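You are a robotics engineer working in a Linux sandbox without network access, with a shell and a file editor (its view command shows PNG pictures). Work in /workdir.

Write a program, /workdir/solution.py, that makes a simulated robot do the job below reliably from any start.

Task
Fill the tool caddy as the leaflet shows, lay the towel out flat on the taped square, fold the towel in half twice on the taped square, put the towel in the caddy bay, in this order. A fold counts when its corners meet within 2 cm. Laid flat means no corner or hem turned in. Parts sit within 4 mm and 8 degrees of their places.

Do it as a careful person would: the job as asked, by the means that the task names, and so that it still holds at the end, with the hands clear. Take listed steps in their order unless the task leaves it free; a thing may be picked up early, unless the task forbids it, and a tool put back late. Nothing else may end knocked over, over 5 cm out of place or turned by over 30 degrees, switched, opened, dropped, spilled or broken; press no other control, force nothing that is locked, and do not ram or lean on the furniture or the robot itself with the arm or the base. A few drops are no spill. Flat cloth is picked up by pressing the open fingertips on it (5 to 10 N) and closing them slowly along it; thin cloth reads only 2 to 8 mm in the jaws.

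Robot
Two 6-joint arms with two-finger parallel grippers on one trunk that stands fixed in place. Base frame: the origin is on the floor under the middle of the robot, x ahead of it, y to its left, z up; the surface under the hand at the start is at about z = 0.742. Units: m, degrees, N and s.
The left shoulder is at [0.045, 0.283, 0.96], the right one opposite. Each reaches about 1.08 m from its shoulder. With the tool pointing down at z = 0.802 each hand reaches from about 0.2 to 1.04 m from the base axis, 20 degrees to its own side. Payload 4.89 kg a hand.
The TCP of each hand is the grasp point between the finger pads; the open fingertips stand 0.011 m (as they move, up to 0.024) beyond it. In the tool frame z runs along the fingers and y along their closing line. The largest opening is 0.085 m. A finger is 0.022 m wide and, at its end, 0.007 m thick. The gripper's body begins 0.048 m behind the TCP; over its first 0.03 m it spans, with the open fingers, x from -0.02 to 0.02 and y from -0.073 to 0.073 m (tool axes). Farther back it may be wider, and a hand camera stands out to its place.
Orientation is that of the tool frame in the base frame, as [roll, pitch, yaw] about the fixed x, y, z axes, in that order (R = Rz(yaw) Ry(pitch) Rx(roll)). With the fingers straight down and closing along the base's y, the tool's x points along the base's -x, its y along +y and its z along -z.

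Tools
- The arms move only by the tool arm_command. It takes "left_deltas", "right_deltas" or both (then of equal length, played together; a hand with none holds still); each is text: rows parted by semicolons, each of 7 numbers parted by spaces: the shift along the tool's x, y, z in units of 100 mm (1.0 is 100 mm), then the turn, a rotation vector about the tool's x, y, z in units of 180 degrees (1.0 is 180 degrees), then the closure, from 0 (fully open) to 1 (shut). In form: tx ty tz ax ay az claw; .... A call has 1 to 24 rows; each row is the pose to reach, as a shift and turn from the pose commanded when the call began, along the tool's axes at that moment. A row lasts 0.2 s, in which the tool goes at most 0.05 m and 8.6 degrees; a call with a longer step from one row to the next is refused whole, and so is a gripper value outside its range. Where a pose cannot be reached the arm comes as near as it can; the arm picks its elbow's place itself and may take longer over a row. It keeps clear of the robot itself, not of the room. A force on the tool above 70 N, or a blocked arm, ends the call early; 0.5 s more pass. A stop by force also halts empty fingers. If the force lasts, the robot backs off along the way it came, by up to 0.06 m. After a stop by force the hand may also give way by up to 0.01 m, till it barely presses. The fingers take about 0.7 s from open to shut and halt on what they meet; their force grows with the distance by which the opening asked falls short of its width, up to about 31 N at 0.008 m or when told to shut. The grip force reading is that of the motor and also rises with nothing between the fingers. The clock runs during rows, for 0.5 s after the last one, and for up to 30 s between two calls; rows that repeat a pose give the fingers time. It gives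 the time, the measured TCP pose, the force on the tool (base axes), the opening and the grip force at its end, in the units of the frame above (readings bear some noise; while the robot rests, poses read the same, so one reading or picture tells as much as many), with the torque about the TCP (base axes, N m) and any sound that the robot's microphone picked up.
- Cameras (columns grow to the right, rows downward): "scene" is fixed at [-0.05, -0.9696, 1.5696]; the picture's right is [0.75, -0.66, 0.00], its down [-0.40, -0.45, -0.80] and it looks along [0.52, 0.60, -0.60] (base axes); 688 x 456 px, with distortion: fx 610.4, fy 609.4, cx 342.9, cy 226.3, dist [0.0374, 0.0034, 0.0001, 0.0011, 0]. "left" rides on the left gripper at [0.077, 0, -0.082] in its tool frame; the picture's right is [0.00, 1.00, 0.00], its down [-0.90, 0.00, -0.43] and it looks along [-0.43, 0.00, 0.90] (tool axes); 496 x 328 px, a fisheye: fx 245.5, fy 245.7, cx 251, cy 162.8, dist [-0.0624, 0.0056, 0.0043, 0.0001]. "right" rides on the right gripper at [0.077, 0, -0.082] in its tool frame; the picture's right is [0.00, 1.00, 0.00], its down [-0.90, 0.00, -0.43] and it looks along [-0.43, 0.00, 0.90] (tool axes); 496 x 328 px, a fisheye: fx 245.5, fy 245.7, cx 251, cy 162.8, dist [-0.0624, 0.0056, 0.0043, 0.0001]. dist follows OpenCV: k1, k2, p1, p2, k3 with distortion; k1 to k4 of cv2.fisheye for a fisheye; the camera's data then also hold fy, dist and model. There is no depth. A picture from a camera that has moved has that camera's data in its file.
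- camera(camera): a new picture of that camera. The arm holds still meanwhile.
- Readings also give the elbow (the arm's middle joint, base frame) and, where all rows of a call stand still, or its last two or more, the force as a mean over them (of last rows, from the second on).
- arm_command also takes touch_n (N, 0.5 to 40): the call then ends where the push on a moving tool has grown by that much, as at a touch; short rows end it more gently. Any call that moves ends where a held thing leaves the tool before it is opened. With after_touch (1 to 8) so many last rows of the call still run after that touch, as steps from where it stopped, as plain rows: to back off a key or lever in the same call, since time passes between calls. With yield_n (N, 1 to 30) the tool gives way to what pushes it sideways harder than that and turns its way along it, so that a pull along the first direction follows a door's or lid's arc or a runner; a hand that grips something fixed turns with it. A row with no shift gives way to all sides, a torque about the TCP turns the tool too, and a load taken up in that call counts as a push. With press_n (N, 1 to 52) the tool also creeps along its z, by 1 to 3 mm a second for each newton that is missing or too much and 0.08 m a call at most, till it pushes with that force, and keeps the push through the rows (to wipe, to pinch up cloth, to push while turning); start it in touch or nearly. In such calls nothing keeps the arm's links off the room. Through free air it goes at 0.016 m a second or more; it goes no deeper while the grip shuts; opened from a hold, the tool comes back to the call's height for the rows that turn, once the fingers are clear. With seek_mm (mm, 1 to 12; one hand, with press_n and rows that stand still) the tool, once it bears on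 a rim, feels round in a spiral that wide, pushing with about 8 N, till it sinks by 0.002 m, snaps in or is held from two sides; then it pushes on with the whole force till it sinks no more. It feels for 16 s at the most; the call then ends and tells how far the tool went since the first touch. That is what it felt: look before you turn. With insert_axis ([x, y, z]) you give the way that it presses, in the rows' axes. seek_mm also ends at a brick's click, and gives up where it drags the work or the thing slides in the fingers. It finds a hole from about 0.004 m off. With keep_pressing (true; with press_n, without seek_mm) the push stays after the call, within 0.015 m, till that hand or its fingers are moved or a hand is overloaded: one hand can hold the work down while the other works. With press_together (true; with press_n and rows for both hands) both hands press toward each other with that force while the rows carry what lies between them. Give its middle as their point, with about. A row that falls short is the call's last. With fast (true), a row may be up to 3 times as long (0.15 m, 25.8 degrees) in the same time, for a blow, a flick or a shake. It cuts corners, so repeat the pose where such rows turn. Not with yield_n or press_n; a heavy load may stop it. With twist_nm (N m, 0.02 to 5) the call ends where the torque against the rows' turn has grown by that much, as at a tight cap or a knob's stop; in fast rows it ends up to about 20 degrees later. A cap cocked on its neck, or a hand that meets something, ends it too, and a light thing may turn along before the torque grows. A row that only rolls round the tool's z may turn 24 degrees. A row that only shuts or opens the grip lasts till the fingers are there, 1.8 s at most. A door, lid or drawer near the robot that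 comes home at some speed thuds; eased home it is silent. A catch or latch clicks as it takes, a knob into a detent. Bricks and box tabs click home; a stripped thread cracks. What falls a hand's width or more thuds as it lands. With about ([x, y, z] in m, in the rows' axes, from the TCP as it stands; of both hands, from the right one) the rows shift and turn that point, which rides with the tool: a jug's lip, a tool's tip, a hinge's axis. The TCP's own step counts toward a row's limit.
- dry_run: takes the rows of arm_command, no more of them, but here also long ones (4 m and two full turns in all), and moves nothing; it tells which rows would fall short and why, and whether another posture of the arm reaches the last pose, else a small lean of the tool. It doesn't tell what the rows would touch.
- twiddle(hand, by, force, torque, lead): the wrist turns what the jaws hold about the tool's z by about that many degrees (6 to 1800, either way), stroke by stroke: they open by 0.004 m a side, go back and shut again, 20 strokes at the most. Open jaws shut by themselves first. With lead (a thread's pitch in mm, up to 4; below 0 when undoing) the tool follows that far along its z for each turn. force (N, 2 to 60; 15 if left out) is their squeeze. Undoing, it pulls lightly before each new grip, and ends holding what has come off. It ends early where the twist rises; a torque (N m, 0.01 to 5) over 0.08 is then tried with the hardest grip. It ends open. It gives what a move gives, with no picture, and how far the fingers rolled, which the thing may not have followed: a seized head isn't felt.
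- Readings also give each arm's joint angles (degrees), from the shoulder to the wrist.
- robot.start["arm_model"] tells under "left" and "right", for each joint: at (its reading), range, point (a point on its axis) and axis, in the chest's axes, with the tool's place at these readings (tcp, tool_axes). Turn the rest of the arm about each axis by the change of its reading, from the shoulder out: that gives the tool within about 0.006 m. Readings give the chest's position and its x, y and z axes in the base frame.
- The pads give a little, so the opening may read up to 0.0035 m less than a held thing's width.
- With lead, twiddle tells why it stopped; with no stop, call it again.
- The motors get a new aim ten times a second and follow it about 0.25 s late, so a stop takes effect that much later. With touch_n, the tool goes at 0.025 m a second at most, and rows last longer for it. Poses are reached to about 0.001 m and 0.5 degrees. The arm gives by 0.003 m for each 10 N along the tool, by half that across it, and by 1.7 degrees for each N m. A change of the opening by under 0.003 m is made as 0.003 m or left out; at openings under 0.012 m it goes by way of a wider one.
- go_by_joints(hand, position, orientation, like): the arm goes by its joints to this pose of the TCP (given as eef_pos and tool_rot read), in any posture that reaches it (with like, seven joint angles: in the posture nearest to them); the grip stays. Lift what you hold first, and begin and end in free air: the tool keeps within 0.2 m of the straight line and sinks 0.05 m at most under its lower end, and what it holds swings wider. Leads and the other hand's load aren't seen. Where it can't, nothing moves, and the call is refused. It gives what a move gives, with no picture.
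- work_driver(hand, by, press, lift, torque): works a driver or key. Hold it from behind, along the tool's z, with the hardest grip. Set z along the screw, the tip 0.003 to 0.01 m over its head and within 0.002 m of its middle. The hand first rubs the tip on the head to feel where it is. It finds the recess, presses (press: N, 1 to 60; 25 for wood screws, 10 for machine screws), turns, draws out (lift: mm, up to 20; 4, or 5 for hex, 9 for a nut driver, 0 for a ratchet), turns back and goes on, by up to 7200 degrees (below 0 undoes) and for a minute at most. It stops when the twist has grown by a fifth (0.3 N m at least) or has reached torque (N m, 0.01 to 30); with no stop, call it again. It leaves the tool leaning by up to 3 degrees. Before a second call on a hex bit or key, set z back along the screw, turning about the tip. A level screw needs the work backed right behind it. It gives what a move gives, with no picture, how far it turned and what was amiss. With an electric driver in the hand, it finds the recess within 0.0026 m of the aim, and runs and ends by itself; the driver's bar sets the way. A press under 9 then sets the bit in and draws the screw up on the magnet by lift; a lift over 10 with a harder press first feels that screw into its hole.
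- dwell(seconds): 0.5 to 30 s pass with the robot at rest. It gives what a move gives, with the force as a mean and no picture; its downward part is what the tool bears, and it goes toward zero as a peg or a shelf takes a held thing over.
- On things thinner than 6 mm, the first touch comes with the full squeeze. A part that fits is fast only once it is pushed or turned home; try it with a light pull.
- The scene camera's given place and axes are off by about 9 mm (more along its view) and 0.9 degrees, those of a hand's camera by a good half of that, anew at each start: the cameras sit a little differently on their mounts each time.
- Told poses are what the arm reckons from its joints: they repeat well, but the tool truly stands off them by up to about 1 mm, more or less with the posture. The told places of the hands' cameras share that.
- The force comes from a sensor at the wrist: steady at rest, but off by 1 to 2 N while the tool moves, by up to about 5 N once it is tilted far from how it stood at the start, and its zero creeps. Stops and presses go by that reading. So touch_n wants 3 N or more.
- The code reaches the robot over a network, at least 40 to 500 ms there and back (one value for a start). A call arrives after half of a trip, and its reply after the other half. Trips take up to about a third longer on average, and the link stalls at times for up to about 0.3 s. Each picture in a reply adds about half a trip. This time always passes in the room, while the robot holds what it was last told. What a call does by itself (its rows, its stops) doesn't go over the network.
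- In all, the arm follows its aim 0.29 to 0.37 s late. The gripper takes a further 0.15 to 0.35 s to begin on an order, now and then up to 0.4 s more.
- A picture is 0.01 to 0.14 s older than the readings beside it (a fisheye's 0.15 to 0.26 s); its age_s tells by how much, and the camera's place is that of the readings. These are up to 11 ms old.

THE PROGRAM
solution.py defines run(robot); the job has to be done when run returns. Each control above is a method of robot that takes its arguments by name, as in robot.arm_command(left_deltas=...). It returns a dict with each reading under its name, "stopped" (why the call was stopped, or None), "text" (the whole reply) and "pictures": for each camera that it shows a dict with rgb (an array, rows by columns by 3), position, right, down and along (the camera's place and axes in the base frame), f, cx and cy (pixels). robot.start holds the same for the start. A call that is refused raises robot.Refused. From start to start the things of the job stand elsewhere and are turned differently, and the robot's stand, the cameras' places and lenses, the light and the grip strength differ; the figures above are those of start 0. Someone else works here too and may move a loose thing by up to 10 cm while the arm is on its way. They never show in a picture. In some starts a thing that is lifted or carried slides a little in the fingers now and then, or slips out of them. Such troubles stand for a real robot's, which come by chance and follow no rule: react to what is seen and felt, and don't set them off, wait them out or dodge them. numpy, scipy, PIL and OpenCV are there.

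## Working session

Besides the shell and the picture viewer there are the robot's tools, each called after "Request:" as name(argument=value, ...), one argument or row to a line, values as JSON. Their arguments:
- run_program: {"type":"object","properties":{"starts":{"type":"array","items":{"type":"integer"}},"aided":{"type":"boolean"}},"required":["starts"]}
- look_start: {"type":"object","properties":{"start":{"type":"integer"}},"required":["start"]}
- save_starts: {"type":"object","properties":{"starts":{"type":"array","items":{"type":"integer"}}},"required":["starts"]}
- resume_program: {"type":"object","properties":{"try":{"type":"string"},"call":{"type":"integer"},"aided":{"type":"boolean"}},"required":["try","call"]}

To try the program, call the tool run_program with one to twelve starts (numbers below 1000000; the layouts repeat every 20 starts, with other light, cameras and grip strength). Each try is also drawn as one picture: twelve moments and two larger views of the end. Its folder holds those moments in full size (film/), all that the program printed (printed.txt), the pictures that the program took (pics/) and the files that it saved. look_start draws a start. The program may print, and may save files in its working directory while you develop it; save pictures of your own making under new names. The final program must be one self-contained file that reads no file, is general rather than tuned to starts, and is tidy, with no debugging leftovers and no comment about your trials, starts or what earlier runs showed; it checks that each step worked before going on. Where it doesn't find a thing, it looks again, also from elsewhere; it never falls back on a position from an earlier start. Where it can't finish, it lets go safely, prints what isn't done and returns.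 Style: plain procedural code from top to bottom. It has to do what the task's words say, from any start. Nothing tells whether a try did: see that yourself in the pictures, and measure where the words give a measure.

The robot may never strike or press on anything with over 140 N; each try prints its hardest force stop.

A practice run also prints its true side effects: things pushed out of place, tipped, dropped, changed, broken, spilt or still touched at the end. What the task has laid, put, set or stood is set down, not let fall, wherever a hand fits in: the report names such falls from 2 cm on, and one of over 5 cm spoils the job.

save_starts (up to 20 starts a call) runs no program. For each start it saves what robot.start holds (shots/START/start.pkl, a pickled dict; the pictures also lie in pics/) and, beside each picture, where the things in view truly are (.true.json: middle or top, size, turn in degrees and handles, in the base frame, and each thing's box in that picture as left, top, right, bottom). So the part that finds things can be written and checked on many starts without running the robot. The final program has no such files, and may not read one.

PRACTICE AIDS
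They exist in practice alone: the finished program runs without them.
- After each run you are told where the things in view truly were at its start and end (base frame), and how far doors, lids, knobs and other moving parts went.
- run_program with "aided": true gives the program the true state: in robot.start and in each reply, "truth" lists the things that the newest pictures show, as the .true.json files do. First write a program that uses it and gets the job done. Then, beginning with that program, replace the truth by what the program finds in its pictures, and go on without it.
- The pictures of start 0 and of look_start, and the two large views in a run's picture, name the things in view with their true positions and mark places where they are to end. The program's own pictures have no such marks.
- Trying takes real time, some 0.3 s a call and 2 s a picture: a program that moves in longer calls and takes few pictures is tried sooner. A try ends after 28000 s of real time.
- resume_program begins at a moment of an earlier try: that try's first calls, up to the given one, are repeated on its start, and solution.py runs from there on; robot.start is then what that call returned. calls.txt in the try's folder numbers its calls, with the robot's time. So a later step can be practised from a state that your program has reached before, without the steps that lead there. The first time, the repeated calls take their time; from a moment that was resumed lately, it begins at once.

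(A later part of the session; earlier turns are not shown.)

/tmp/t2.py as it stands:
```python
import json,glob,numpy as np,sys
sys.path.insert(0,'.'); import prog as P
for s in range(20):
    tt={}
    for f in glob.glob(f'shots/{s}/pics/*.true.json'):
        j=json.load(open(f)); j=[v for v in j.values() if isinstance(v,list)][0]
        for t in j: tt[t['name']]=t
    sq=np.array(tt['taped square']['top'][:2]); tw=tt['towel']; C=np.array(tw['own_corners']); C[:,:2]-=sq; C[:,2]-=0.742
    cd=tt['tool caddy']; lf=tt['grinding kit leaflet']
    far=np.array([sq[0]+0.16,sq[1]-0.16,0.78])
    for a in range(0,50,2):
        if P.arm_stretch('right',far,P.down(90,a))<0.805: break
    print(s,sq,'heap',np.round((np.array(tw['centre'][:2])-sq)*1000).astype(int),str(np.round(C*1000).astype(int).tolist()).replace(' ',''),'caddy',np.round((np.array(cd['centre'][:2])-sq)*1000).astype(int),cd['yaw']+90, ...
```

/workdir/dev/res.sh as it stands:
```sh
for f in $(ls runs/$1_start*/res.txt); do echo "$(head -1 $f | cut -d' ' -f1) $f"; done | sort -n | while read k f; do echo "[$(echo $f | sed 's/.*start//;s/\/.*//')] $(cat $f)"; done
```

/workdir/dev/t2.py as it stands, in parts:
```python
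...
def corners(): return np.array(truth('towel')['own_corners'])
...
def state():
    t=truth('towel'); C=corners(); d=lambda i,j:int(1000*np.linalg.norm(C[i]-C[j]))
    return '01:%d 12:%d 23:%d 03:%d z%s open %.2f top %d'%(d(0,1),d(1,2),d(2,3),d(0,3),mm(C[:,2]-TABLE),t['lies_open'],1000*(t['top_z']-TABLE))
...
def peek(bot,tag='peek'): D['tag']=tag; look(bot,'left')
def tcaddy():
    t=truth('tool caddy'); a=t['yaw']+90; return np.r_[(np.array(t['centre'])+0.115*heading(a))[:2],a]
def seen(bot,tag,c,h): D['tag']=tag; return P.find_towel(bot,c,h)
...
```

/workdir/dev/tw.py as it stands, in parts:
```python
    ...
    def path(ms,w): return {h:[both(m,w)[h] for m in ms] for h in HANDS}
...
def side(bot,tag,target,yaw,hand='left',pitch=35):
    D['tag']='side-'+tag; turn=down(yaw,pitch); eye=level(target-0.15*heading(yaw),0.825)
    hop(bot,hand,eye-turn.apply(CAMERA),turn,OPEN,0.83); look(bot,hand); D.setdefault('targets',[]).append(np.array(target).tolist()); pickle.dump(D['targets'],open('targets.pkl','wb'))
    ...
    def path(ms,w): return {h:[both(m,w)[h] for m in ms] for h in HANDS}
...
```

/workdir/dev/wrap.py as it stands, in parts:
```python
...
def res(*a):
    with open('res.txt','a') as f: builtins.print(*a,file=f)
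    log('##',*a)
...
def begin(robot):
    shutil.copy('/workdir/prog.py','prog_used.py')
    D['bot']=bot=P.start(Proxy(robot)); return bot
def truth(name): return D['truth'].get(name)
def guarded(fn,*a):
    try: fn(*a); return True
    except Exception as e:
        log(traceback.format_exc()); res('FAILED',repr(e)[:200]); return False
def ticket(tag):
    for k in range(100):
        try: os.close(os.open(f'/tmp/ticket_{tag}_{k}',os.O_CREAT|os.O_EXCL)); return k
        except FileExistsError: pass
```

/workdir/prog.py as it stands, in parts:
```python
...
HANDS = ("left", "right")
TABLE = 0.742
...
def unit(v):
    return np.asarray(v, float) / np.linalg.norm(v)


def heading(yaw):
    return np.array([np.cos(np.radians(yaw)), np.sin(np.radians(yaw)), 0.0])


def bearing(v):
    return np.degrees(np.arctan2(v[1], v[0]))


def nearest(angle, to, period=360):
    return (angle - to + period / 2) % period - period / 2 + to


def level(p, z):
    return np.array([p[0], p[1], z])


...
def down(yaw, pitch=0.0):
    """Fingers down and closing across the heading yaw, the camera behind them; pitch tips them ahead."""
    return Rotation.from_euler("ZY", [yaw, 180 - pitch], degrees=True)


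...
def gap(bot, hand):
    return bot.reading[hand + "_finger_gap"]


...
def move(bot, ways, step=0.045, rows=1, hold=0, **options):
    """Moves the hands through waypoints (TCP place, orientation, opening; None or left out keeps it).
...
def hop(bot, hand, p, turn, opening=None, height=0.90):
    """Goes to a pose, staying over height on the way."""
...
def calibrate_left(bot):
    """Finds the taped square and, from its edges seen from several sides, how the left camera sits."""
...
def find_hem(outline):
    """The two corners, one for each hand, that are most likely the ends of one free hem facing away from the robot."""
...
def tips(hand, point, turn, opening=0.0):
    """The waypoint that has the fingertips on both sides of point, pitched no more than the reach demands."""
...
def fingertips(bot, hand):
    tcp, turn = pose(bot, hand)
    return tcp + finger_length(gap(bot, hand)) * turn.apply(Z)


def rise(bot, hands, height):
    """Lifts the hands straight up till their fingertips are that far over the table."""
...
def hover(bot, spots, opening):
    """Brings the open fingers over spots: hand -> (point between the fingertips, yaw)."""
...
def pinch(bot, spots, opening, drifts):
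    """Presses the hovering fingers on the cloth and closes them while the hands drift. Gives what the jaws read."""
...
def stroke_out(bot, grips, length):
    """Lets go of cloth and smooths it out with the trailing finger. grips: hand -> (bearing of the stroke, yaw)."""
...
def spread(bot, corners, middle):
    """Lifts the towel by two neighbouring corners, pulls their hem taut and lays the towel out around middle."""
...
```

Request:
run_program(
  starts=[100,102,106,109,112,113,114,115,116,117,118,119],
  aided=true,
)

```text
start 100: the program ran to its end; ended at 88 s after 47 calls; force stops 0; side effects: none; picture: runs/026_start100/film.png
truly, at the start (base frame, m): tool caddy middle [0.571, -0.225, 0.756], turned -93.0 degrees; agate mortar middle [0.483, -0.424, 0.761], turned -94.0 degrees; brass sieve middle [0.556, -0.428, 0.76], turned -94.0 degrees; agate pestle middle [0.613, -0.432, 0.783], turned -94.0 degrees; powder brush middle [0.664, -0.436, 0.797], turned -94.0 degrees; micro spatula middle [0.715, -0.439, 0.802], turned -94.0 degrees; towel middle [0.616, 0.095, 0.76], its own corners [[0.59, 0.02, 0.743], [0.549, 0.111, 0.743], [0.603, 0.226, 0.743], [0.725, 0.074, 0.743]], 30% lying open; taped square top [0.65, 0.16, 0.742], turned -90.0 degrees; caddy bay top [0.534, -0.223, 0.746], turned -93.0 degrees; white drying tray middle [0.595, -0.431, 0.754], turned -94.0 degrees; grinding kit leaflet middle [0.891, -0.361, 0.875], turned -95.0 degrees
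truly, at the end (base frame, m): tool caddy middle [0.571, -0.225, 0.756], turned -93.0 degrees; agate mortar middle [0.483, -0.424, 0.761], turned -94.0 degrees; brass sieve middle [0.556, -0.428, 0.76], turned -94.0 degrees; agate pestle middle [0.613, -0.432, 0.783], turned -94.0 degrees; powder brush middle [0.664, -0.436, 0.797], turned -94.0 degrees; micro spatula middle [0.715, -0.439, 0.802], turned -94.0 degrees; towel middle [0.702, 0.149, 0.746], its own corners [[0.81, 0.049, 0.743], [0.619, 0.014, 0.746], [0.546, 0.308, 0.743], [0.827, 0.315, 0.745]], 79% lying open; taped square top [0.65, 0.16, 0.742], turned -90.0 degrees; caddy bay top [0.534, -0.223, 0.746], turned -93.0 degrees; white drying tray middle [0.595, -0.431, 0.754], turned -94.0 degrees

start 102: the program ran to its end; ended at 125 s after 91 calls; force stops 0; side effects: none; picture: runs/026_start102/film.png
truly, at the start (base frame, m): tool caddy middle [0.447, -0.068, 0.756], turned -161.0 degrees; agate mortar middle [0.327, -0.325, 0.761], turned -90.0 degrees; brass sieve middle [0.4, -0.325, 0.76], turned -90.0 degrees; agate pestle middle [0.458, -0.325, 0.783], turned -90.0 degrees; powder brush middle [0.509, -0.325, 0.797], turned -90.0 degrees; micro spatula middle [0.56, -0.325, 0.802], turned -90.0 degrees; towel middle [0.4, 0.183, 0.759], its own corners [[0.331, 0.112, 0.743], [0.33, 0.197, 0.762], [0.423, 0.341, 0.743], [0.489, 0.111, 0.764]], 33% lying open; taped square top [0.5, 0.26, 0.742], turned -90.0 degrees; caddy bay top [0.435, -0.034, 0.746], turned -161.0 degrees; grinding kit leaflet middle [0.755, -0.2, 0.875], turned -98.0 degrees; white drying tray middle [0.44, -0.325, 0.754], turned -90.0 degrees
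truly, at the end (base frame, m): tool caddy middle [0.447, -0.068, 0.756], turned -161.0 degrees; agate mortar middle [0.327, -0.325, 0.761], turned -90.0 degrees; brass sieve middle [0.4, -0.325, 0.76], turned -90.0 degrees; agate pestle middle [0.458, -0.325, 0.783], turned -90.0 degrees; powder brush middle [0.509, -0.325, 0.797], turned -90.0 degrees; micro spatula middle [0.56, -0.325, 0.802], turned -90.0 degrees; towel middle [0.542, 0.339, 0.746], its own corners [[0.354, 0.226, 0.743], [0.434, 0.495, 0.762], [0.703, 0.461, 0.743], [0.673, 0.177, 0.751]], 83% lying open; taped square top [0.5, 0.26, 0.742], turned -90.0 degrees; caddy bay top [0.435, -0.034, 0.746], turned -161.0 degrees; white drying tray middle [0.44, -0.325, 0.754], turned -90.0 degrees; grinding kit leaflet middle [0.755, -0.2, 0.875], turned -98.0 degrees
truly, parts that move: door lever turns from 0 (shut) to 40 (open) degrees: -0 at the start, -0 to -0 on the way, -0 at the end

start 106: the program ran to its end; ended at 48 s after 31 calls; force stops 0; side effects: none; picture: runs/026_start106/film.png
truly, at the start (base frame, m): tool caddy middle [0.627, -0.119, 0.756], turned -92.0 degrees; agate mortar middle [0.485, -0.328, 0.761], turned -91.0 degrees; brass sieve middle [0.558, -0.329, 0.76], turned -91.0 degrees; agate pestle middle [0.616, -0.329, 0.783], turned -91.0 degrees; powder brush middle [0.667, -0.33, 0.797], turned -91.0 degrees; micro spatula middle [0.718, -0.33, 0.802], turned -91.0 degrees; towel middle [0.572, 0.261, 0.759], its own corners [[0.525, 0.195, 0.743], [0.511, 0.3, 0.743], [0.59, 0.402, 0.743], [0.658, 0.211, 0.743]], 32% lying open; taped square top [0.65, 0.26, 0.742], turned -90.0 degrees; caddy bay top [0.591, -0.117, 0.746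], turned -92.0 degrees; white drying tray middle [0.598, -0.329, 0.754], turned -91.0 degrees; grinding kit leaflet middle [0.914, -0.254, 0.875], turned -93.0 degrees
truly, at the end (base frame, m): tool caddy middle [0.627, -0.119, 0.756], turned -92.0 degrees; agate mortar middle [0.485, -0.328, 0.761], turned -91.0 degrees; brass sieve middle [0.558, -0.329, 0.76], turned -91.0 degrees; agate pestle middle [0.616, -0.329, 0.783], turned -91.0 degrees; powder brush middle [0.667, -0.33, 0.797], turned -91.0 degrees; micro spatula middle [0.718, -0.33, 0.802], turned -91.0 degrees; towel middle [0.583, 0.322, 0.754], its own corners [[0.532, 0.194, 0.743], [0.501, 0.303, 0.743], [0.547, 0.449, 0.743], [0.767, 0.354, 0.745]], 45% lying open; taped square top [0.65, 0.26, 0.742], turned -90.0 degrees; caddy bay top [0.591, -0.117, 0.746], turned -92.0 degrees

start 109: the program ran to its end; ended at 173 s after 69 calls; force stops 0; side effects: none; picture: runs/026_start109/film.png
truly, at the start (base frame, m): tool caddy middle [0.519, -0.186, 0.756], turned -90.0 degrees; agate mortar middle [0.377, -0.375, 0.761], turned -90.0 degrees; brass sieve middle [0.45, -0.375, 0.76], turned -90.0 degrees; agate pestle middle [0.508, -0.375, 0.783], turned -90.0 degrees; powder brush middle [0.559, -0.375, 0.797], turned -90.0 degrees; micro spatula middle [0.61, -0.375, 0.802], turned -90.0 degrees; towel middle [0.508, 0.109, 0.759], its own corners [[0.457, 0.018, 0.743], [0.424, 0.132, 0.746], [0.51, 0.276, 0.743], [0.615, 0.039, 0.743]], 35% lying open; taped square top [0.55, 0.21, 0.742], turned -90.0 degrees; caddy bay top [0.482, -0.186, 0.746], turned -90.0 degrees; grinding kit leaflet middle [0.831, -0.22, 0.875], turned -77.0 degrees; white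 drying tray middle [0.49, -0.375, 0.754], turned -90.0 degrees
truly, at the end (base frame, m): tool caddy middle [0.519, -0.186, 0.756], turned -90.0 degrees; agate mortar middle [0.377, -0.375, 0.761], turned -90.0 degrees; brass sieve middle [0.45, -0.375, 0.76], turned -90.0 degrees; agate pestle middle [0.508, -0.375, 0.783], turned -90.0 degrees; powder brush middle [0.559, -0.375, 0.797], turned -90.0 degrees; micro spatula middle [0.61, -0.375, 0.802], turned -90.0 degrees; towel middle [0.484, -0.164, 0.752], its own corners [[0.473, -0.105, 0.747], [0.399, -0.108, 0.75], [0.415, -0.065, 0.763], [0.415, -0.085, 0.747]], 28% lying open; taped square top [0.55, 0.21, 0.742], turned -90.0 degrees; caddy bay top [0.482, -0.186, 0.746], turned -90.0 degrees; white drying tray middle [0.49, -0.375, 0.754], turned -90.0 degrees; grinding kit leaflet middle [0.831, -0.22, 0.875], turned -77.0 degrees

start 112: the program ran to its end; ended at 99 s after 45 calls; force stops 0; side effects: none; picture: runs/026_start112/film.png
truly, at the start (base frame, m): tool caddy middle [0.461, -0.128, 0.756], turned -94.0 degrees; agate mortar middle [0.338, -0.327, 0.761], turned -89.0 degrees; brass sieve middle [0.411, -0.326, 0.76], turned -89.0 degrees; agate pestle middle [0.469, -0.325, 0.783], turned -89.0 degrees; powder brush middle [0.52, -0.324, 0.797], turned -89.0 degrees; micro spatula middle [0.571, -0.323, 0.802], turned -89.0 degrees; towel middle [0.404, 0.161, 0.759], its own corners [[0.346, 0.117, 0.743], [0.35, 0.208, 0.75], [0.454, 0.306, 0.744], [0.504, 0.074, 0.743]], 33% lying open; taped square top [0.5, 0.26, 0.742], turned -90.0 degrees; caddy bay top [0.424, -0.126, 0.746], turned -94.0 degrees; grinding kit leaflet middle [0.765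, -0.224, 0.875], turned -93.0 degrees; white drying tray middle [0.451, -0.325, 0.754], turned -89.0 degrees
truly, at the end (base frame, m): tool caddy middle [0.461, -0.128, 0.756], turned -94.0 degrees; agate mortar middle [0.338, -0.327, 0.761], turned -89.0 degrees; brass sieve middle [0.411, -0.326, 0.76], turned -89.0 degrees; agate pestle middle [0.469, -0.325, 0.783], turned -89.0 degrees; powder brush middle [0.52, -0.324, 0.797], turned -89.0 degrees; micro spatula middle [0.571, -0.323, 0.802], turned -89.0 degrees; towel middle [0.52, 0.328, 0.745], its own corners [[0.371, 0.151, 0.743], [0.329, 0.438, 0.746], [0.609, 0.43, 0.749], [0.703, 0.228, 0.743]], 92% lying open; taped square top [0.5, 0.26, 0.742], turned -90.0 degrees; caddy bay top [0.424, -0.126, 0.746], turned -94.0 degrees; white drying tray middle [0.451, -0.325, 0.754], turned -89.0 degrees; grinding kit leaflet middle [0.765, -0.224, 0.875], turned -93.0 degrees

start 113: the program ran to its end; ended at 166 s after 73 calls; force stops 0; side effects: none; picture: runs/026_start113/film.png
truly, at the start (base frame, m): tool caddy middle [0.474, -0.273, 0.756], turned -83.0 degrees; agate mortar middle [0.377, -0.475, 0.761], turned -90.0 degrees; brass sieve middle [0.45, -0.475, 0.76], turned -90.0 degrees; agate pestle middle [0.508, -0.475, 0.783], turned -90.0 degrees; powder brush middle [0.559, -0.475, 0.797], turned -90.0 degrees; micro spatula middle [0.61, -0.475, 0.802], turned -90.0 degrees; towel middle [0.453, 0.022, 0.758], its own corners [[0.393, -0.031, 0.743], [0.412, 0.093, 0.767], [0.476, 0.177, 0.743], [0.557, -0.067, 0.743]], 34% lying open; taped square top [0.55, 0.11, 0.742], turned -90.0 degrees; caddy bay top [0.437, -0.277, 0.746], turned -83.0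 degrees; white drying tray middle [0.49, -0.475, 0.754], turned -90.0 degrees; grinding kit leaflet middle [0.802, -0.349, 0.875], turned -94.0 degrees
truly, at the end (base frame, m): tool caddy middle [0.474, -0.273, 0.756], turned -83.0 degrees; agate mortar middle [0.377, -0.475, 0.761], turned -90.0 degrees; brass sieve middle [0.45, -0.475, 0.76], turned -90.0 degrees; agate pestle middle [0.508, -0.475, 0.783], turned -90.0 degrees; powder brush middle [0.559, -0.475, 0.797], turned -90.0 degrees; micro spatula middle [0.61, -0.475, 0.802], turned -90.0 degrees; towel middle [0.415, -0.247, 0.755], its own corners [[0.354, -0.216, 0.747], [0.341, -0.229, 0.75], [0.321, -0.16, 0.779], [0.329, -0.178, 0.747]], 29% lying open; taped square top [0.55, 0.11, 0.742], turned -90.0 degrees; caddy bay top [0.437, -0.277, 0.746], turned -83.0 degrees; white drying tray middle [0.49, -0.475, 0.754], turned -90.0 degrees; grinding kit leaflet middle [0.802, -0.349, 0.875], turned -94.0 degrees

start 114: the program ran to its end; ended at 178 s after 82 calls; force stops 0; side effects: none; picture: runs/026_start114/film.png
truly, at the start (base frame, m): tool caddy middle [0.587, -0.17, 0.756], turned -87.0 degrees; agate mortar middle [0.475, -0.381, 0.761], turned -86.0 degrees; brass sieve middle [0.548, -0.375, 0.76], turned -86.0 degrees; agate pestle middle [0.606, -0.371, 0.783], turned -86.0 degrees; powder brush middle [0.656, -0.367, 0.797], turned -86.0 degrees; micro spatula middle [0.707, -0.363, 0.802], turned -86.0 degrees; towel middle [0.594, 0.152, 0.758], its own corners [[0.543, 0.095, 0.743], [0.514, 0.178, 0.744], [0.6, 0.307, 0.743], [0.693, 0.071, 0.743]], 32% lying open; taped square top [0.65, 0.21, 0.742], turned -90.0 degrees; caddy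 bay top [0.55, -0.172, 0.746], turned -87.0 degrees; white drying tray middle [0.588, -0.372, 0.754], turned -86.0 degrees; grinding kit leaflet middle [0.915, -0.261, 0.875], turned -79.0 degrees
truly, at the end (base frame, m): tool caddy middle [0.587, -0.17, 0.756], turned -87.0 degrees; agate mortar middle [0.475, -0.381, 0.761], turned -86.0 degrees; brass sieve middle [0.548, -0.375, 0.76], turned -86.0 degrees; agate pestle middle [0.606, -0.371, 0.783], turned -86.0 degrees; powder brush middle [0.656, -0.367, 0.797], turned -86.0 degrees; micro spatula middle [0.707, -0.363, 0.802], turned -86.0 degrees; towel middle [0.576, 0.19, 0.752], its own corners [[0.496, 0.188, 0.743], [0.487, 0.254, 0.743], [0.528, 0.288, 0.743], [0.502, 0.217, 0.743]], 25% lying open; taped square top [0.65, 0.21, 0.742], turned -90.0 degrees; caddy bay top [0.55, -0.172, 0.746], turned -87.0 degrees; white drying tray middle [0.588, -0.372, 0.754], turned -86.0 degrees; grinding kit leaflet middle [0.915, -0.261, 0.875], turned -79.0 degrees

start 115: the program ran to its end; ended at 145 s after 73 calls; force stops 0; side effects: none; picture: runs/026_start115/film.png
truly, at the start (base frame, m): tool caddy middle [0.485, -0.072, 0.756], turned -90.0 degrees; agate mortar middle [0.38, -0.279, 0.761], turned -85.0 degrees; brass sieve middle [0.453, -0.273, 0.76], turned -85.0 degrees; agate pestle middle [0.51, -0.268, 0.783], turned -85.0 degrees; powder brush middle [0.561, -0.263, 0.797], turned -85.0 degrees; micro spatula middle [0.612, -0.258, 0.802], turned -85.0 degrees; towel middle [0.524, 0.289, 0.759], its own corners [[0.472, 0.219, 0.743], [0.514, 0.358, 0.744], [0.54, 0.443, 0.743], [0.606, 0.214, 0.743]], 30% lying open; taped square top [0.55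, 0.31, 0.742], turned -90.0 degrees; caddy bay top [0.448, -0.072, 0.746], turned -90.0 degrees; grinding kit leaflet middle [0.797, -0.072, 0.875], turned -83.0 degrees; white drying tray middle [0.492, -0.269, 0.754], turned -85.0 degrees
truly, at the end (base frame, m): tool caddy middle [0.485, -0.073, 0.756], turned -90.0 degrees; agate mortar middle [0.38, -0.279, 0.761], turned -85.0 degrees; brass sieve middle [0.453, -0.273, 0.76], turned -85.0 degrees; agate pestle middle [0.51, -0.268, 0.783], turned -85.0 degrees; powder brush middle [0.561, -0.263, 0.797], turned -85.0 degrees; micro spatula middle [0.612, -0.258, 0.802], turned -85.0 degrees; towel middle [0.461, -0.07, 0.753], its own corners [[0.391, 0.016, 0.749], [0.379, -0.02, 0.755], [0.423, 0.046, 0.747], [0.374, -0.015, 0.747]], 27% lying open; taped square top [0.55, 0.31, 0.742], turned -90.0 degrees; caddy bay top [0.448, -0.073, 0.746], turned -90.0 degrees; white drying tray middle [0.492, -0.269, 0.754], turned -85.0 degrees; grinding kit leaflet middle [0.78, -0.077, 0.875], turned -76.0 degrees

start 116: the program ran to its end; ended at 175 s after 84 calls; force stops 0; side effects: none; picture: runs/026_start116/film.png
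truly, at the start (base frame, m): tool caddy middle [0.556, -0.236, 0.756], turned -92.0 degrees; agate mortar middle [0.427, -0.425, 0.761], turned -90.0 degrees; brass sieve middle [0.5, -0.425, 0.76], turned -90.0 degrees; agate pestle middle [0.558, -0.425, 0.783], turned -90.0 degrees; powder brush middle [0.609, -0.425, 0.797], turned -90.0 degrees; micro spatula middle [0.66, -0.425, 0.802], turned -90.0 degrees; towel middle [0.538, 0.105, 0.761], its own corners [[0.503, 0.056, 0.743], [0.475, 0.144, 0.763], [0.528, 0.254, 0.743], [0.649, 0.052, 0.743]], 31% lying open; taped square top [0.6, 0.16, 0.742], turned -90.0 degrees; caddy bay top [0.52, -0.235, 0.746], turned -92.0 degrees; white drying tray middle [0.54, -0.425, 0.754], turned -90.0 degrees; grinding kit leaflet middle [0.88, -0.246, 0.875], turned -75.0 degrees
truly, at the end (base frame, m): tool caddy middle [0.556, -0.236, 0.756], turned -92.0 degrees; agate mortar middle [0.427, -0.425, 0.761], turned -90.0 degrees; brass sieve middle [0.5, -0.425, 0.76], turned -90.0 degrees; agate pestle middle [0.558, -0.425, 0.783], turned -90.0 degrees; powder brush middle [0.609, -0.425, 0.797], turned -90.0 degrees; micro spatula middle [0.66, -0.425, 0.802], turned -90.0 degrees; towel middle [0.52, -0.189, 0.756], its own corners [[0.465, -0.14, 0.747], [0.434, -0.175, 0.748], [0.506, -0.056, 0.743], [0.532, -0.109, 0.759]], 34% lying open; taped square top [0.6, 0.16, 0.742], turned -90.0 degrees; caddy bay top [0.52, -0.235, 0.746], turned -92.0 degrees; white drying tray middle [0.54, -0.425, 0.754], turned -90.0 degrees; grinding kit leaflet middle [0.88, -0.246, 0.875], turned -75.0 degrees

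start 117: the program ran to its end; ended at 161 s after 81 calls; force stops 0; side effects: none; picture: runs/026_start117/film.png
truly, at the start (base frame, m): tool caddy middle [0.656, -0.13, 0.756], turned -86.0 degrees; agate mortar middle [0.527, -0.325, 0.761], turned -90.0 degrees; brass sieve middle [0.6, -0.325, 0.76], turned -90.0 degrees; agate pestle middle [0.658, -0.325, 0.783], turned -90.0 degrees; powder brush middle [0.709, -0.325, 0.797], turned -90.0 degrees; micro spatula middle [0.76, -0.325, 0.802], turned -90.0 degrees; towel middle [0.584, 0.196, 0.758], its own corners [[0.53, 0.137, 0.743], [0.538, 0.246, 0.762], [0.601, 0.358, 0.743], [0.66, 0.127, 0.743]], 32% lying open; taped square top [0.7, 0.26, 0.742], turned -90.0 degrees; caddy bay top [0.62, -0.132, 0.746], turned -86.0 degrees; white drying tray middle [0.64, -0.325, 0.754], turned -90.0 degrees
truly, at the end (base frame, m): tool caddy middle [0.656, -0.13, 0.756], turned -86.0 degrees; agate mortar middle [0.527, -0.325, 0.761], turned -90.0 degrees; brass sieve middle [0.6, -0.325, 0.76], turned -90.0 degrees; agate pestle middle [0.658, -0.325, 0.783], turned -90.0 degrees; powder brush middle [0.709, -0.325, 0.797], turned -90.0 degrees; micro spatula middle [0.76, -0.325, 0.802], turned -90.0 degrees; towel middle [0.631, -0.113, 0.759], its own corners [[0.587, -0.065, 0.767], [0.55, -0.05, 0.747], [0.695, -0.006, 0.786], [0.64, -0.016, 0.777]], 32% lying open; taped square top [0.7, 0.26, 0.742], turned -90.0 degrees; caddy bay top [0.62, -0.132, 0.746], turned -86.0 degrees; white drying tray middle [0.64, -0.325, 0.754], turned -90.0 degrees; grinding kit leaflet middle [0.998, -0.183, 0.875], turned -104.0 degrees

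start 118: the program ran to its end; ended at 160 s after 82 calls; force stops 0; side effects: none; picture: runs/026_start118/film.png
truly, at the start (base frame, m): tool caddy middle [0.602, -0.076, 0.756], turned -89.0 degrees; agate mortar middle [0.48, -0.279, 0.761], turned -91.0 degrees; brass sieve middle [0.553, -0.28, 0.76], turned -91.0 degrees; agate pestle middle [0.611, -0.281, 0.783], turned -91.0 degrees; powder brush middle [0.662, -0.281, 0.797], turned -91.0 degrees; micro spatula middle [0.713, -0.282, 0.802], turned -91.0 degrees; towel middle [0.532, 0.276, 0.758], its own corners [[0.473, 0.215, 0.743], [0.475, 0.334, 0.756], [0.536, 0.431, 0.743], [0.63, 0.196, 0.743]], 33% lying open; taped square top [0.65, 0.31, 0.742], turned -90.0 degrees; caddy bay top [0.566, -0.077, 0.746], turned -89.0 degrees; white drying tray middle [0.593, -0.28, 0.754], turned -91.0 degrees
truly, at the end (base frame, m): tool caddy middle [0.602, -0.076, 0.756], turned -89.0 degrees; agate mortar middle [0.48, -0.279, 0.761], turned -91.0 degrees; brass sieve middle [0.553, -0.28, 0.76], turned -91.0 degrees; agate pestle middle [0.611, -0.281, 0.783], turned -91.0 degrees; powder brush middle [0.662, -0.281, 0.797], turned -91.0 degrees; micro spatula middle [0.713, -0.282, 0.802], turned -91.0 degrees; towel middle [0.574, 0.297, 0.748], its own corners [[0.492, 0.359, 0.743], [0.51, 0.38, 0.746], [0.515, 0.38, 0.743], [0.512, 0.366, 0.743]], 26% lying open; taped square top [0.65, 0.31, 0.742], turned -90.0 degrees; caddy bay top [0.566, -0.077, 0.746], turned -89.0 degrees; white drying tray middle [0.593, -0.28, 0.754], turned -91.0 degrees; grinding kit leaflet middle [0.928, -0.083, 0.875], turned -99.0 degrees

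start 119: the program ran to its end; ended at 167 s after 74 calls; force stops 0; side effects: none; picture: runs/026_start119/film.png
truly, at the start (base frame, m): tool caddy middle [0.563, -0.135, 0.756], turned -90.0 degrees; agate mortar middle [0.477, -0.325, 0.761], turned -90.0 degrees; brass sieve middle [0.55, -0.325, 0.76], turned -90.0 degrees; agate pestle middle [0.608, -0.325, 0.783], turned -90.0 degrees; powder brush middle [0.659, -0.325, 0.797], turned -90.0 degrees; micro spatula middle [0.71, -0.325, 0.802], turned -90.0 degrees; towel middle [0.624, 0.205, 0.759], its own corners [[0.56, 0.149, 0.743], [0.554, 0.249, 0.76], [0.66, 0.366, 0.743], [0.717, 0.119, 0.743]], 35% lying open; taped square top [0.65, 0.26, 0.742], turned -90.0 degrees; caddy bay top [0.527, -0.135, 0.746], turned -90.0 degrees; white drying tray middle [0.59, -0.325, 0.754], turned -90.0 degrees; grinding kit leaflet middle [0.923, -0.193, 0.875], turned -70.0 degrees
truly, at the end (base frame, m): tool caddy middle [0.563, -0.135, 0.756], turned -90.0 degrees; agate mortar middle [0.477, -0.325, 0.761], turned -90.0 degrees; brass sieve middle [0.55, -0.325, 0.76], turned -90.0 degrees; agate pestle middle [0.608, -0.325, 0.783], turned -90.0 degrees; powder brush middle [0.659, -0.325, 0.797], turned -90.0 degrees; micro spatula middle [0.71, -0.325, 0.802], turned -90.0 degrees; towel middle [0.538, -0.058, 0.761], its own corners [[0.544, 0.025, 0.751], [0.524, 0.029, 0.754], [0.501, 0.071, 0.743], [0.526, -0.194, 0.761]], 33% lying open; taped square top [0.65, 0.26, 0.742], turned -90.0 degrees; caddy bay top [0.527, -0.135, 0.746], turned -90.0 degrees; white drying tray middle [0.59, -0.325, 0.754], turned -90.0 degrees; grinding kit leaflet middle [0.923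, -0.193, 0.875], turned -70.0 degrees
```

```bash
cd /workdir; bash dev/res.sh 026
```

```text
[102] 0 (0.04, 0.05, 0.04, 0.09, 0.06, 0.02, 7, 0.016)
heap 1.51 len 0.273 True
   pinch l2.1
pulled 1.46 len 0.266 [14,-3,-1] [1,3,0]
   pinch l2.1 r1.8
FAILED Unfinished('the towel was not found')
[118] 1 (0.04, 0.05, 0.04, 0.09, 0.07, 0.02, 7, 0.016)
heap 2.00 len 0.298 False
   pinch l2.1 r2.3
lay 01:290 12:346 23:270 03:330 z[3,1,5,1] open 0.98 top 10 at [25,-22,0]
   pinch l2.3 r7.3 moved [[13,5],[25,5],[-19,0],[-20,0]]
 f1 2-1:[8,1,-2] 3-0:[22,2,-2] top 31 w [187,171]
   pinch l3.1 moved [[5,28],[4,-27],[4,-27],[4,28]]
 f2 0-1:[-19,-22,-4] 2-1:[4,-1,-4] 3-1:[2,-16,-4] top 31 SPREAD 31
   pinch l0.0 moved [[-2,3],[-3,3],[-2,3],[-3,4]]
 bay 0.0 0-1:[-18,-21,-3] 2-1:[5,0,-3] 3-1:[2,-14,-3] top 30 SPREAD 31
[119] 2 (0.04, 0.05, 0.04, 0.09, 0.06, 0.05, 10, 0.012)
heap 1.96 len 0.292 False
   pinch l1.6 r2.6
lay 01:288 12:351 23:271 03:344 z[2,1,1,1] open 0.98 top 12 at [8,-20,0]
   pinch l2.6 r1.9 moved [[29,-4],[21,1],[-23,-1],[-15,-12]]
 f1 2-1:[28,8,0] 3-0:[29,22,3] top 17 w [181,184]
   pinch l9.9 moved [[0,22],[-2,-26],[-4,-22],[0,22]]
 f2 0-1:[13,14,1] 2-1:[1,100,-1] 3-1:[88,-143,9] top 52 SPREAD 258
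   pinch l1.6 moved [[-10,-7],[-8,-8],[-7,-4],[1,11]]
 bay 0.0016 0-1:[20,-4,-3] 2-1:[-23,42,-11] 3-1:[2,-223,7] top 45 SPREAD 266
[100] 3 (0.033, 0.05, 0.04, 0.08, 0.06, 0.02, 7, 0.02)
heap 1.84 len 0.264 False
   pinch l2.0
pulled 1.06 len 0.324 [-204,6,18] [236,200,0]
   pinch l2.4 r2.0
lay 01:194 12:302 23:281 03:266 z[1,4,1,3] open 0.79 top 28 at [58,-44,0]
[116] 4 (0.033, 0.05, 0.04, 0.1, 0.06, 0.02, 7, 0.012)
heap 1.92 len 0.281 False
   pinch l2.0
pulled 1.62 len 0.237 [0,1,-1] [0,-2,-1]
   pinch l5.2 r2.4
lay 01:290 12:349 23:282 03:351 z[1,1,2,1] open 0.98 top 8 at [2,-6,0]
   pinch l7.6 r6.8 moved [[25,-6],[18,-1],[-18,-1],[-19,-4]]
 f1 2-1:[12,17,-2] 3-0:[-10,27,7] top 24 w [175,180]
   pinch l10.4 moved [[3,23],[10,-14],[10,-15],[2,20]]
 f2 0-1:[43,-12,-30] 2-1:[50,102,-31] 3-1:[90,-85,-30] top 39 SPREAD 191
   pinch l2.0 moved [[0,-2],[-1,-4],[3,0],[0,-2]]
 bay 0.002 0-1:[31,35,-1] 2-1:[72,119,-5] 3-1:[98,66,11] top 41 SPREAD 139
[117] 5 (0.033, 0.05, 0.04, 0.09, 0.07, 0.05, 10, 0.02)
heap 2.08 len 0.297 False
   pinch l1.6 r1.9
lay 01:290 12:350 23:286 03:349 z[1,1,1,1] open 0.98 top 10 at [4,-19,0]
   pinch l8.4 r8.1 moved [[23,-5],[17,0],[-29,5],[-17,1]]
 f1 2-1:[243,18,0] 3-0:[320,25,0] top 21 w [332,252]
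   pinch l3.2 moved [[-2,32],[-5,-39],[-3,1],[-2,-1]]
 f2 0-1:[72,-34,0] 2-1:[195,127,0] 3-1:[114,-93,0] top 54 SPREAD 234
   pinch l3.2 moved [[-2,1],[0,-11],[-2,0],[2,2]]
 bay 0.0032 0-1:[37,-15,20] 2-1:[145,44,39] 3-1:[90,34,30] top 47 SPREAD 156
[113] 6 (0.04, 0.05, 0.04, 0.09, 0.06, 0.02, 7, 0.016)
heap 2.03 len 0.297 False
   pinch l2.1 r2.3
lay 01:289 12:348 23:281 03:346 z[1,1,1,1] open 0.98 top 12 at [8,-5,0]
   pinch l7.6 r2.1 moved [[28,-6],[19,-3],[-18,-5],[-23,-8]]
 f1 2-1:[-12,8,-2] 3-0:[24,6,-3] top 17 w [183,173]
   pinch l2.7 moved [[5,25],[1,-17],[1,-14],[5,25]]
 f2 0-1:[63,-44,-7] 2-1:[10,36,-7] 3-1:[9,-18,-7] top 37 SPREAD 95
   pinch l1.7 moved [[1,-3],[-1,-1],[3,0],[1,1]]
 bay 0.0017 0-1:[13,13,-3] 2-1:[-20,69,29] 3-1:[-12,51,-3] top 42 SPREAD 77
[109] 7 (0.04, 0.05, 0.04, 0.09, 0.07, 0.02, 7, 0.016)
heap 1.98 len 0.300 False
   pinch l1.9 r2.4
lay 01:292 12:352 23:280 03:341 z[1,1,1,1] open 0.98 top 12 at [9,-12,0]
   pinch l1.9 r1.9 moved [[11,0],[14,1],[-17,-2],[-14,-6]]
 f1 2-1:[8,9,1] 3-0:[14,12,-4] top 16 w [183,179]
   pinch l2.9 moved [[-5,33],[3,-27],[1,-20],[-6,29]]
 f2 0-1:[86,-14,-3] 2-1:[9,42,-1] 3-1:[27,-5,-3] top 39 SPREAD 95
   pinch l1.9 moved [[-1,-1],[-1,-5],[0,-4],[0,-3]]
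 bay 0.0019 0-1:[74,3,-3] 2-1:[16,43,13] 3-1:[16,23,-3] top 34 SPREAD 74
[114] 8 (0.04, 0.05, 0.04, 0.09, 0.06, 0.05, 10, 0.012)
heap 2.04 len 0.297 False
   pinch l1.7 r2.5
lay 01:292 12:330 23:282 03:349 z[1,1,1,1] open 0.97 top 15 at [1,3,0]
   pinch l8.1 r2.5 moved [[25,-7],[16,-2],[-1,-7],[-27,-8]]
 f1 2-1:[13,4,0] 3-0:[42,44,0] top 23 w [179,182]
   pinch l4.5 moved [[9,24],[8,-21],[9,-22],[4,20]]
 f2 0-1:[11,-71,0] 2-1:[41,31,0] 3-1:[16,-41,0] top 48 SPREAD 106
   pinch l0.0 moved [[-1,0],[1,-6],[1,-2],[0,-2]]
 bay 0.0 0-1:[9,-66,0] 2-1:[41,34,0] 3-1:[15,-37,0] top 45 SPREAD 104
[106] 9 (0.033, 0.05, 0.04, 0.08, 0.06, 0.02, 7, 0.02)
heap 1.26 len 0.269 False
   pinch l2.0
pulled 1.37 len 0.270 [-6,-1,-1] [-1,0,1]
FAILED Unfinished('an arm was stopped on its way')
[112] 10 (0.033, 0.05, 0.04, 0.1, 0.06, 0.02, 7, 0.012)
heap 1.91 len 0.276 False
   pinch l2.0
pulled 1.39 len 0.213 [-50,9,1] [0,0,-1]
   pinch l8.7 r2.3
lay 01:290 12:280 23:222 03:340 z[1,4,7,1] open 0.92 top 24 at [37,26,0]
[115] 11 (0.033, 0.05, 0.04, 0.09, 0.07, 0.05, 10, 0.02)
heap 2.01 len 0.288 False
   pinch l1.5 r2.3
lay 01:290 12:310 23:287 03:349 z[1,1,11,1] open 0.97 top 16 at [10,-28,0]
   pinch l7.2 r6.5 moved [[26,-3],[1,4],[-23,4],[-18,0]]
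 f1 2-1:[42,70,0] 3-0:[-22,71,8] top 28 w [179,183]
   pinch l9.9 moved [[-1,33],[-27,-14],[-10,-28],[4,34]]
 f2 0-1:[21,23,-5] 2-1:[50,53,-6] 3-1:[1,-8,-6] top 41 SPREAD 78
   pinch l3.0 moved [[5,3],[1,1],[9,2],[6,4]]
 bay 0.0023 0-1:[12,36,-6] 2-1:[44,66,-8] 3-1:[-5,5,-8] top 37 SPREAD 79
```

```bash
cd /workdir; python3 dev/show2.py 0.21 6 200 '026_start109:flat' '026_start109:fold1' '026_start109:fold2' '026_start113:flat' '026_start113:fold1' '026_start113:fold2'  '026_start114:flat' '026_start114:fold1' '026_start114:fold2' '026_start115:flat' '026_start115:fold1' '026_start115:fold2' '026_start116:flat' '026_start116:fold1' '026_start116:fold2' '026_start118:flat' '026_start118:fold1' '026_start118:fold2' '026_start119:flat' '026_start119:fold1' '026_start117:fold1' '026_*:pulled' '026_start100:flat' '026_start112:flat'; grep -E 'press_evenly|pinch|fold' runs/026_start117/log.txt | cut -c1-330 | tail -32
```

```text
 36   68.8  215 pinch              l [0.6768,0.395,0.7672] F[0.1,0.1,0.5] gap 0.0505 g0 | r [0.6808,0.1666,0.7678] F[0.3,0.4,0.5] gap 0.0505 g0  
 37   70.3  220 press_evenly       l [0.677,0.3953,0.7642] F[-0.1,-1.2,8.8] T[-0.03,0.04,0.0] R[180.0,-0.3,94.6] gap 0.0508 g1 | r [0.681,0.1668,0.7627] F[0.0,-0.2,6.6] T[-0.1,0.16,0.03] R[-179.9,0.0,-85.5] gap 0.0508 g0 {'press_n': 7} 
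 38   71.7  226 press_evenly       l [0.6772,0.3952,0.7642] F[-1.3,0.0,7.6] T[-0.02,0.02,0.0] R[-180.0,-0.4,94.7] gap 0.0508 g2 | r [0.681,0.1668,0.7627] F[0.1,-0.1,6.8] T[-0.1,0.17,0.01] R[-180.0,0.0,-85.5] gap 0.0508 g1 {'press_n': 7} 
 39   73.2  233 press_evenly       l [0.6772,0.3952,0.7642] F[-1.3,-0.1,7.4] T[-0.01,0.04,0.0] R[-180.0,-0.4,94.7] gap 0.0508 g1 | r [0.6817,0.1669,0.7626] F[0.4,-0.4,6.4] T[-0.14,0.09,-0.03] R[179.6,0.0,-85.6] gap 0.0508 g1 {'press_n': 7} 
 40   82.4  282 pinch              l [0.6768,0.3951,0.768] F[0.4,-1.0,6.0] T[-0.05,0.01,-0.01] R[179.8,-0.3,94.6] gap 0.0084 g12 | r [0.6821,0.1677,0.7668] F[1.9,0.9,7.0] T[-0.11,0.03,-0.02] R[179.7,0.3,-85.6] gap 0.0081 g8 {'press_n': 7} 
 41   pic 9 left pinched
##    pinch l8.4 r8.1 moved [[23,-5],[17,0],[-29,5],[-17,1]]
 42   84.0  295 fold               l [0.6766,0.3956,0.8422] F[0.0,0.1,-0.4] gap 0.0024 g24 | r [0.6805,0.1665,0.8409] F[1.0,-0.3,0.5] gap 0.0000 g19  ['stopped in row 4 (right hand): the held thing left the tool; the commanded pose is now the measured one']
 43   86.3  308 fold               l [0.6882,0.3955,0.7781] F[-0.3,0.0,-0.1] gap 0.0024 g23 | r [0.692,0.167,0.7783] F[1.0,0.6,-0.4] gap 0.0000 g20  
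 44   89.3  324 fold               l [0.7227,0.3981,0.7785] F[-0.2,0.0,-0.4] gap 0.0505 g0 | r [0.7266,0.1696,0.7779] F[0.8,1.4,-0.1] gap 0.0500 g0  
 45   90.5  328 fold               l [0.7227,0.3982,0.8249] F[-0.1,0.5,-0.5] gap 0.0500 g0 | r [0.7269,0.1697,0.8261] F[0.6,0.2,-0.1] gap 0.0500 g0  
 48   pic 10 left fold1
 53  107.1  354 pinch              l [0.6337,0.2951,0.7654] F[0.1,0.1,0.5] gap 0.0705 g0  
 54  108.6  359 press_evenly       l [0.6341,0.2951,0.759] F[-2.3,0.6,11.2] T[-0.02,0.03,0.03] R[-179.9,-0.2,-173.5] gap 0.0721 g3 {'press_n': 10} 
 55  114.3  387 pinch              l [0.6344,0.2948,0.7676] F[0.8,0.8,11.4] T[-0.02,-0.02,-0.03] R[179.9,0.2,-173.7] gap 0.0032 g23 {'press_n': 10} 
 56   pic 12 left pinched
##    pinch l3.2 moved [[-2,32],[-5,-39],[-3,1],[-2,-1]]
 57  118.8  413 fold               l [0.6203,0.4078,0.934] F[0.1,-0.5,-0.3] gap 0.0027 g22  
 58  122.4  430 fold               l [0.6427,0.2052,0.7794] F[0.1,0.7,0.0] gap 0.0027 g22  
 59  125.4  442 fold               l [0.6466,0.1711,0.7797] F[-0.1,1.1,0.0] gap 0.0508 g0  
 60  126.7  446 fold               l [0.6462,0.171,0.8259] F[0.0,0.2,-0.8] gap 0.0508 g0  
 62   pic 13 left fold2
 67  135.7  461 pinch              l [0.6938,0.2132,0.7729] F[0.2,0.4,1.3] gap 0.0451 g0  
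 68  137.2  467 press_evenly       l [0.6939,0.2133,0.7693] F[0.3,0.3,2.1] T[0.01,0.05,-0.01] R[-179.9,0.0,-139.0] gap 0.0451 g1 {'press_n': 7} 
 69  138.6  474 press_evenly       l [0.694,0.2134,0.7679] F[0.0,0.3,4.9] T[0.07,0.14,0.01] R[-180.0,0.0,-139.0] gap 0.0456 g1 {'press_n': 7} 
 70  140.0  480 press_evenly       l [0.6942,0.2133,0.7674] F[0.3,-0.5,6.5] T[0.1,0.17,0.0] R[179.1,0.0,-138.9] gap 0.0456 g1 {'press_n': 7} 
 71  141.4  486 press_evenly       l [0.6939,0.2129,0.7669] F[1.0,0.8,6.2] T[0.02,0.1,-0.03] R[177.9,-0.1,-139.0] gap 0.0456 g1 {'press_n': 7} 
 72  142.8  493 press_evenly       l [0.6944,0.2129,0.7659] F[0.2,-0.1,6.8] T[0.05,0.15,0.0] R[176.6,0.3,-138.5] gap 0.0456 g1 {'press_n': 7} 
 73  144.2  499 press_evenly       l [0.6944,0.2129,0.7659] F[0.5,0.2,7.4] T[-0.12,0.0,-0.01] R[175.3,0.0,-138.5] gap 0.0456 g1 {'press_n': 7} 
 74  147.1  515 pinch              l [0.6797,0.2293,0.7696] F[1.7,-1.0,6.5] T[0.0,0.1,0.0] R[175.3,0.4,-138.6] gap 0.0032 g24 {'press_n': 7} 
 75   pic 15 left pinched
##    pinch l3.2 moved [[-2,1],[0,-11],[-2,0],[2,2]]
```

View /workdir/v/a.png

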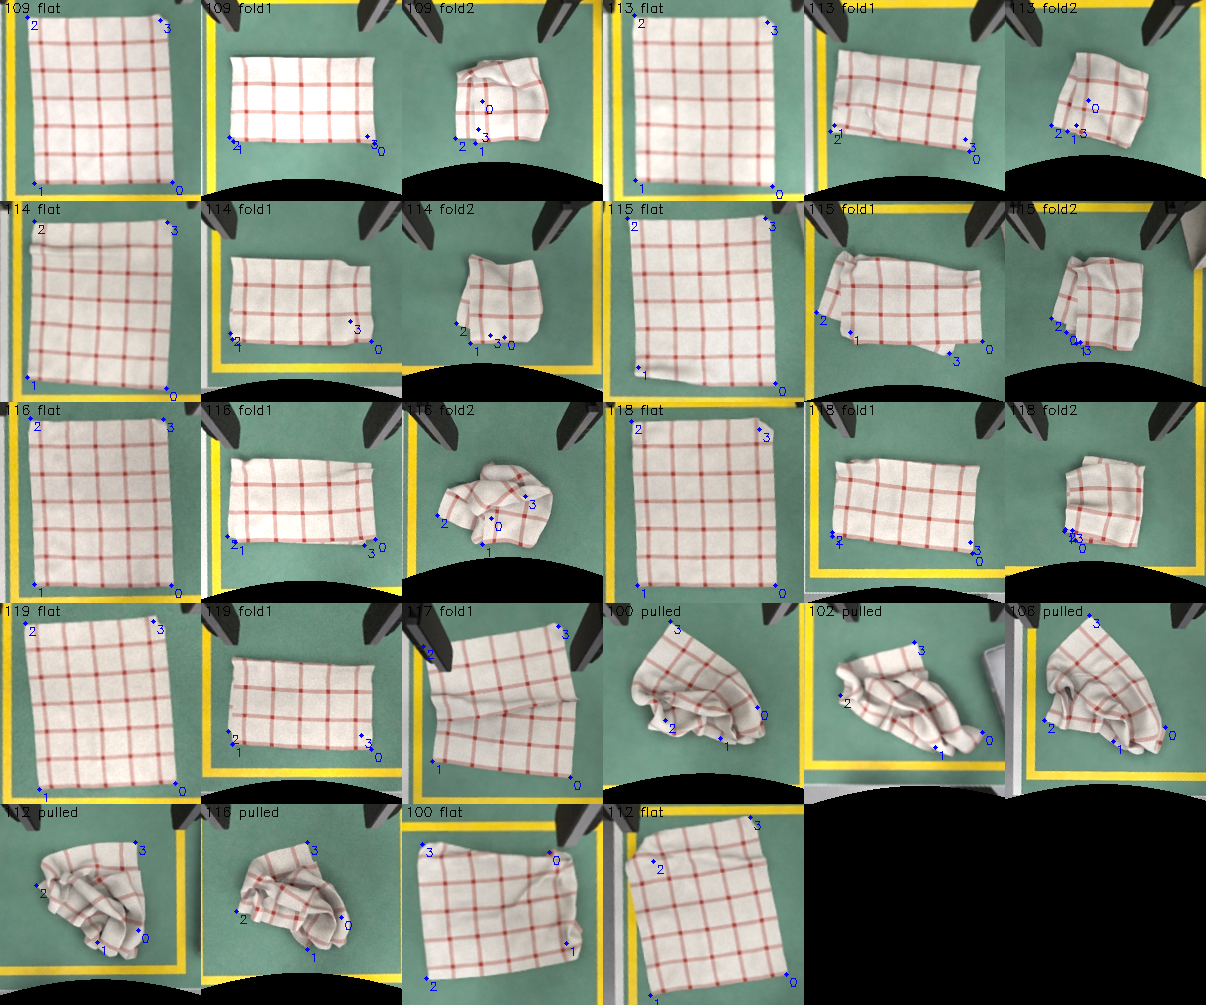

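```bash
cd /workdir
cat > solution.py <<'E'
import sys; sys.path.insert(0,'/workdir/dev')
from t2 import *
import json
MODES=['stroke','drop35','drop20','touch','touchpat','drop50','back','drop35pat']
def release(bot,grips,mode,bite):
    """grips: hand -> (outward bearing, yaw); the hands are 0.05 over their places"""
    S={h:level(fingertips(bot,h),TABLE) for h in grips}
    at=lambda h,d,z,g:tips(h,S[h]+heading(grips[h][0])*(d+g/2)+z*Z,down(grips[h][1]),g)
    go=lambda W,**k:move(bot,{h:[at(h,*w) for w in W] for h in grips},**k)
    if mode=='stroke':
        go([(0.005,0.021,0)],step=0.02); P.stroke_out(bot,grips,bite); return
    if mode=='back':
        go([(0.015,0.012,0),(0.005,0.004,0)],step=0.01); go([(0.005,0.004,0.045)],rows=4,hold=1)
    elif mode.startswith('drop'):
        z=int(mode[4:6])/1000; go([(0.005,z,0)],step=0.02); go([(0.005,z,0.05)],hold=3)
    else:
        go([(0.007,0.02,0),(0.008,0.003,0)],step=0.01); move(bot,{h:[()] for h in grips},rows=3,press_n=4); go([(0.008,0.001,0.045)],rows=5,hold=1)
    if mode.endswith('pat'):
        go([(0.005,0.035,0.045),(0.017,0.035,0.045),(0.017,0.003,0.045)],step=0.01); move(bot,{h:[()] for h in grips},rows=2,press_n=5)
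    rise(bot,grips,0.06)
def short_(K,i):
    """how far corner i lies from where the others put it"""
    a,b,o=K[(i+1)%4],K[(i-1)%4],K[(i+2)%4]; return a+b-o-K[i]
def job(bot):
    k=ticket('j'); res(k)
    hop(bot,'right',np.array([0.40,-0.40,1.05]),down(45))
    calibrate_left(bot); sq=level(bot.square,TABLE); bot.caddy=tcaddy(); mid=sq+[0,0.0,0]
    o=seen(bot,'heap',sq-[0.07,0.06,0],0.35); hem=find_hem(o)
    orig=P.stroke_out; mode=MODES[1+k%7]
    def other(bot,grips,length):
        P.stroke_out=orig; rise(bot,HANDS,0.05); release(bot,grips,mode,0.037)
    P.stroke_out=other
    P.spread(bot,hem.ends,mid)
    seen(bot,'flat',mid,0.45); res('lay',mode,state())
    if truth('towel')['lies_open']<0.93: return
    for n,i in enumerate((1,0,3,2,1,3,0,2,1,3,1,3)):
        K=corners(); mode=MODES[(k+n*3+n//8)%8]; bite=(0.037,0.030,0.045)[(k+n//4)%3]
        a,b=K[(i+1)%4]-K[i],K[(i-1)%4]-K[i]; u=unit((unit(a)+unit(b))*[1,1,0]); before=[np.linalg.norm((K[(i+2)%4]-K[i])[:2]),K[i][2]-TABLE]
        yaw=nearest(bearing(u)-90,0,180); op=bite+0.02
        spots={'left':(level(K[i],TABLE)+u*(bite-op/2),yaw)}
        P.hover(bot,spots,op); g=P.pinch(bot,spots,op,{'left':u*op/2})['left']; p=level(fingertips(bot,'left'),TABLE)
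        ok=move(bot,{'left':[tips('left',p+0.03*Z,down(yaw)),tips('left',p-u*0.015+0.05*Z,down(yaw))]},step=0.02,hold=1)
        peek(bot,'held%d'%n); f=fingertips(bot,'left'); v=np.cross(Z,-u); frame=np.array([-u,v,Z]); held=frame@(corners()[i]-f); g2=gap(bot,'left')
        release(bot,{'left':(bearing(-u),yaw)},mode,bite)
        peek(bot,'left%d'%n); K=corners()
        rec=dict(k=k,n=n,i=i,mode=mode,bite=bite,g=g,g2=g2,ok=ok,before=before,held=held.tolist(),end=(frame@(K[i]-level(f,TABLE))).tolist(),diag=np.linalg.norm((K[(i+2)%4]-K[i])[:2]),top=truth('towel')['top_z']-TABLE,open=truth('towel')['lies_open'])
        open('rec.jsonl','a').write(json.dumps(rec)+'\n')
def run(robot):
    guarded(job,begin(robot))
E
```

```text
(no output)
```

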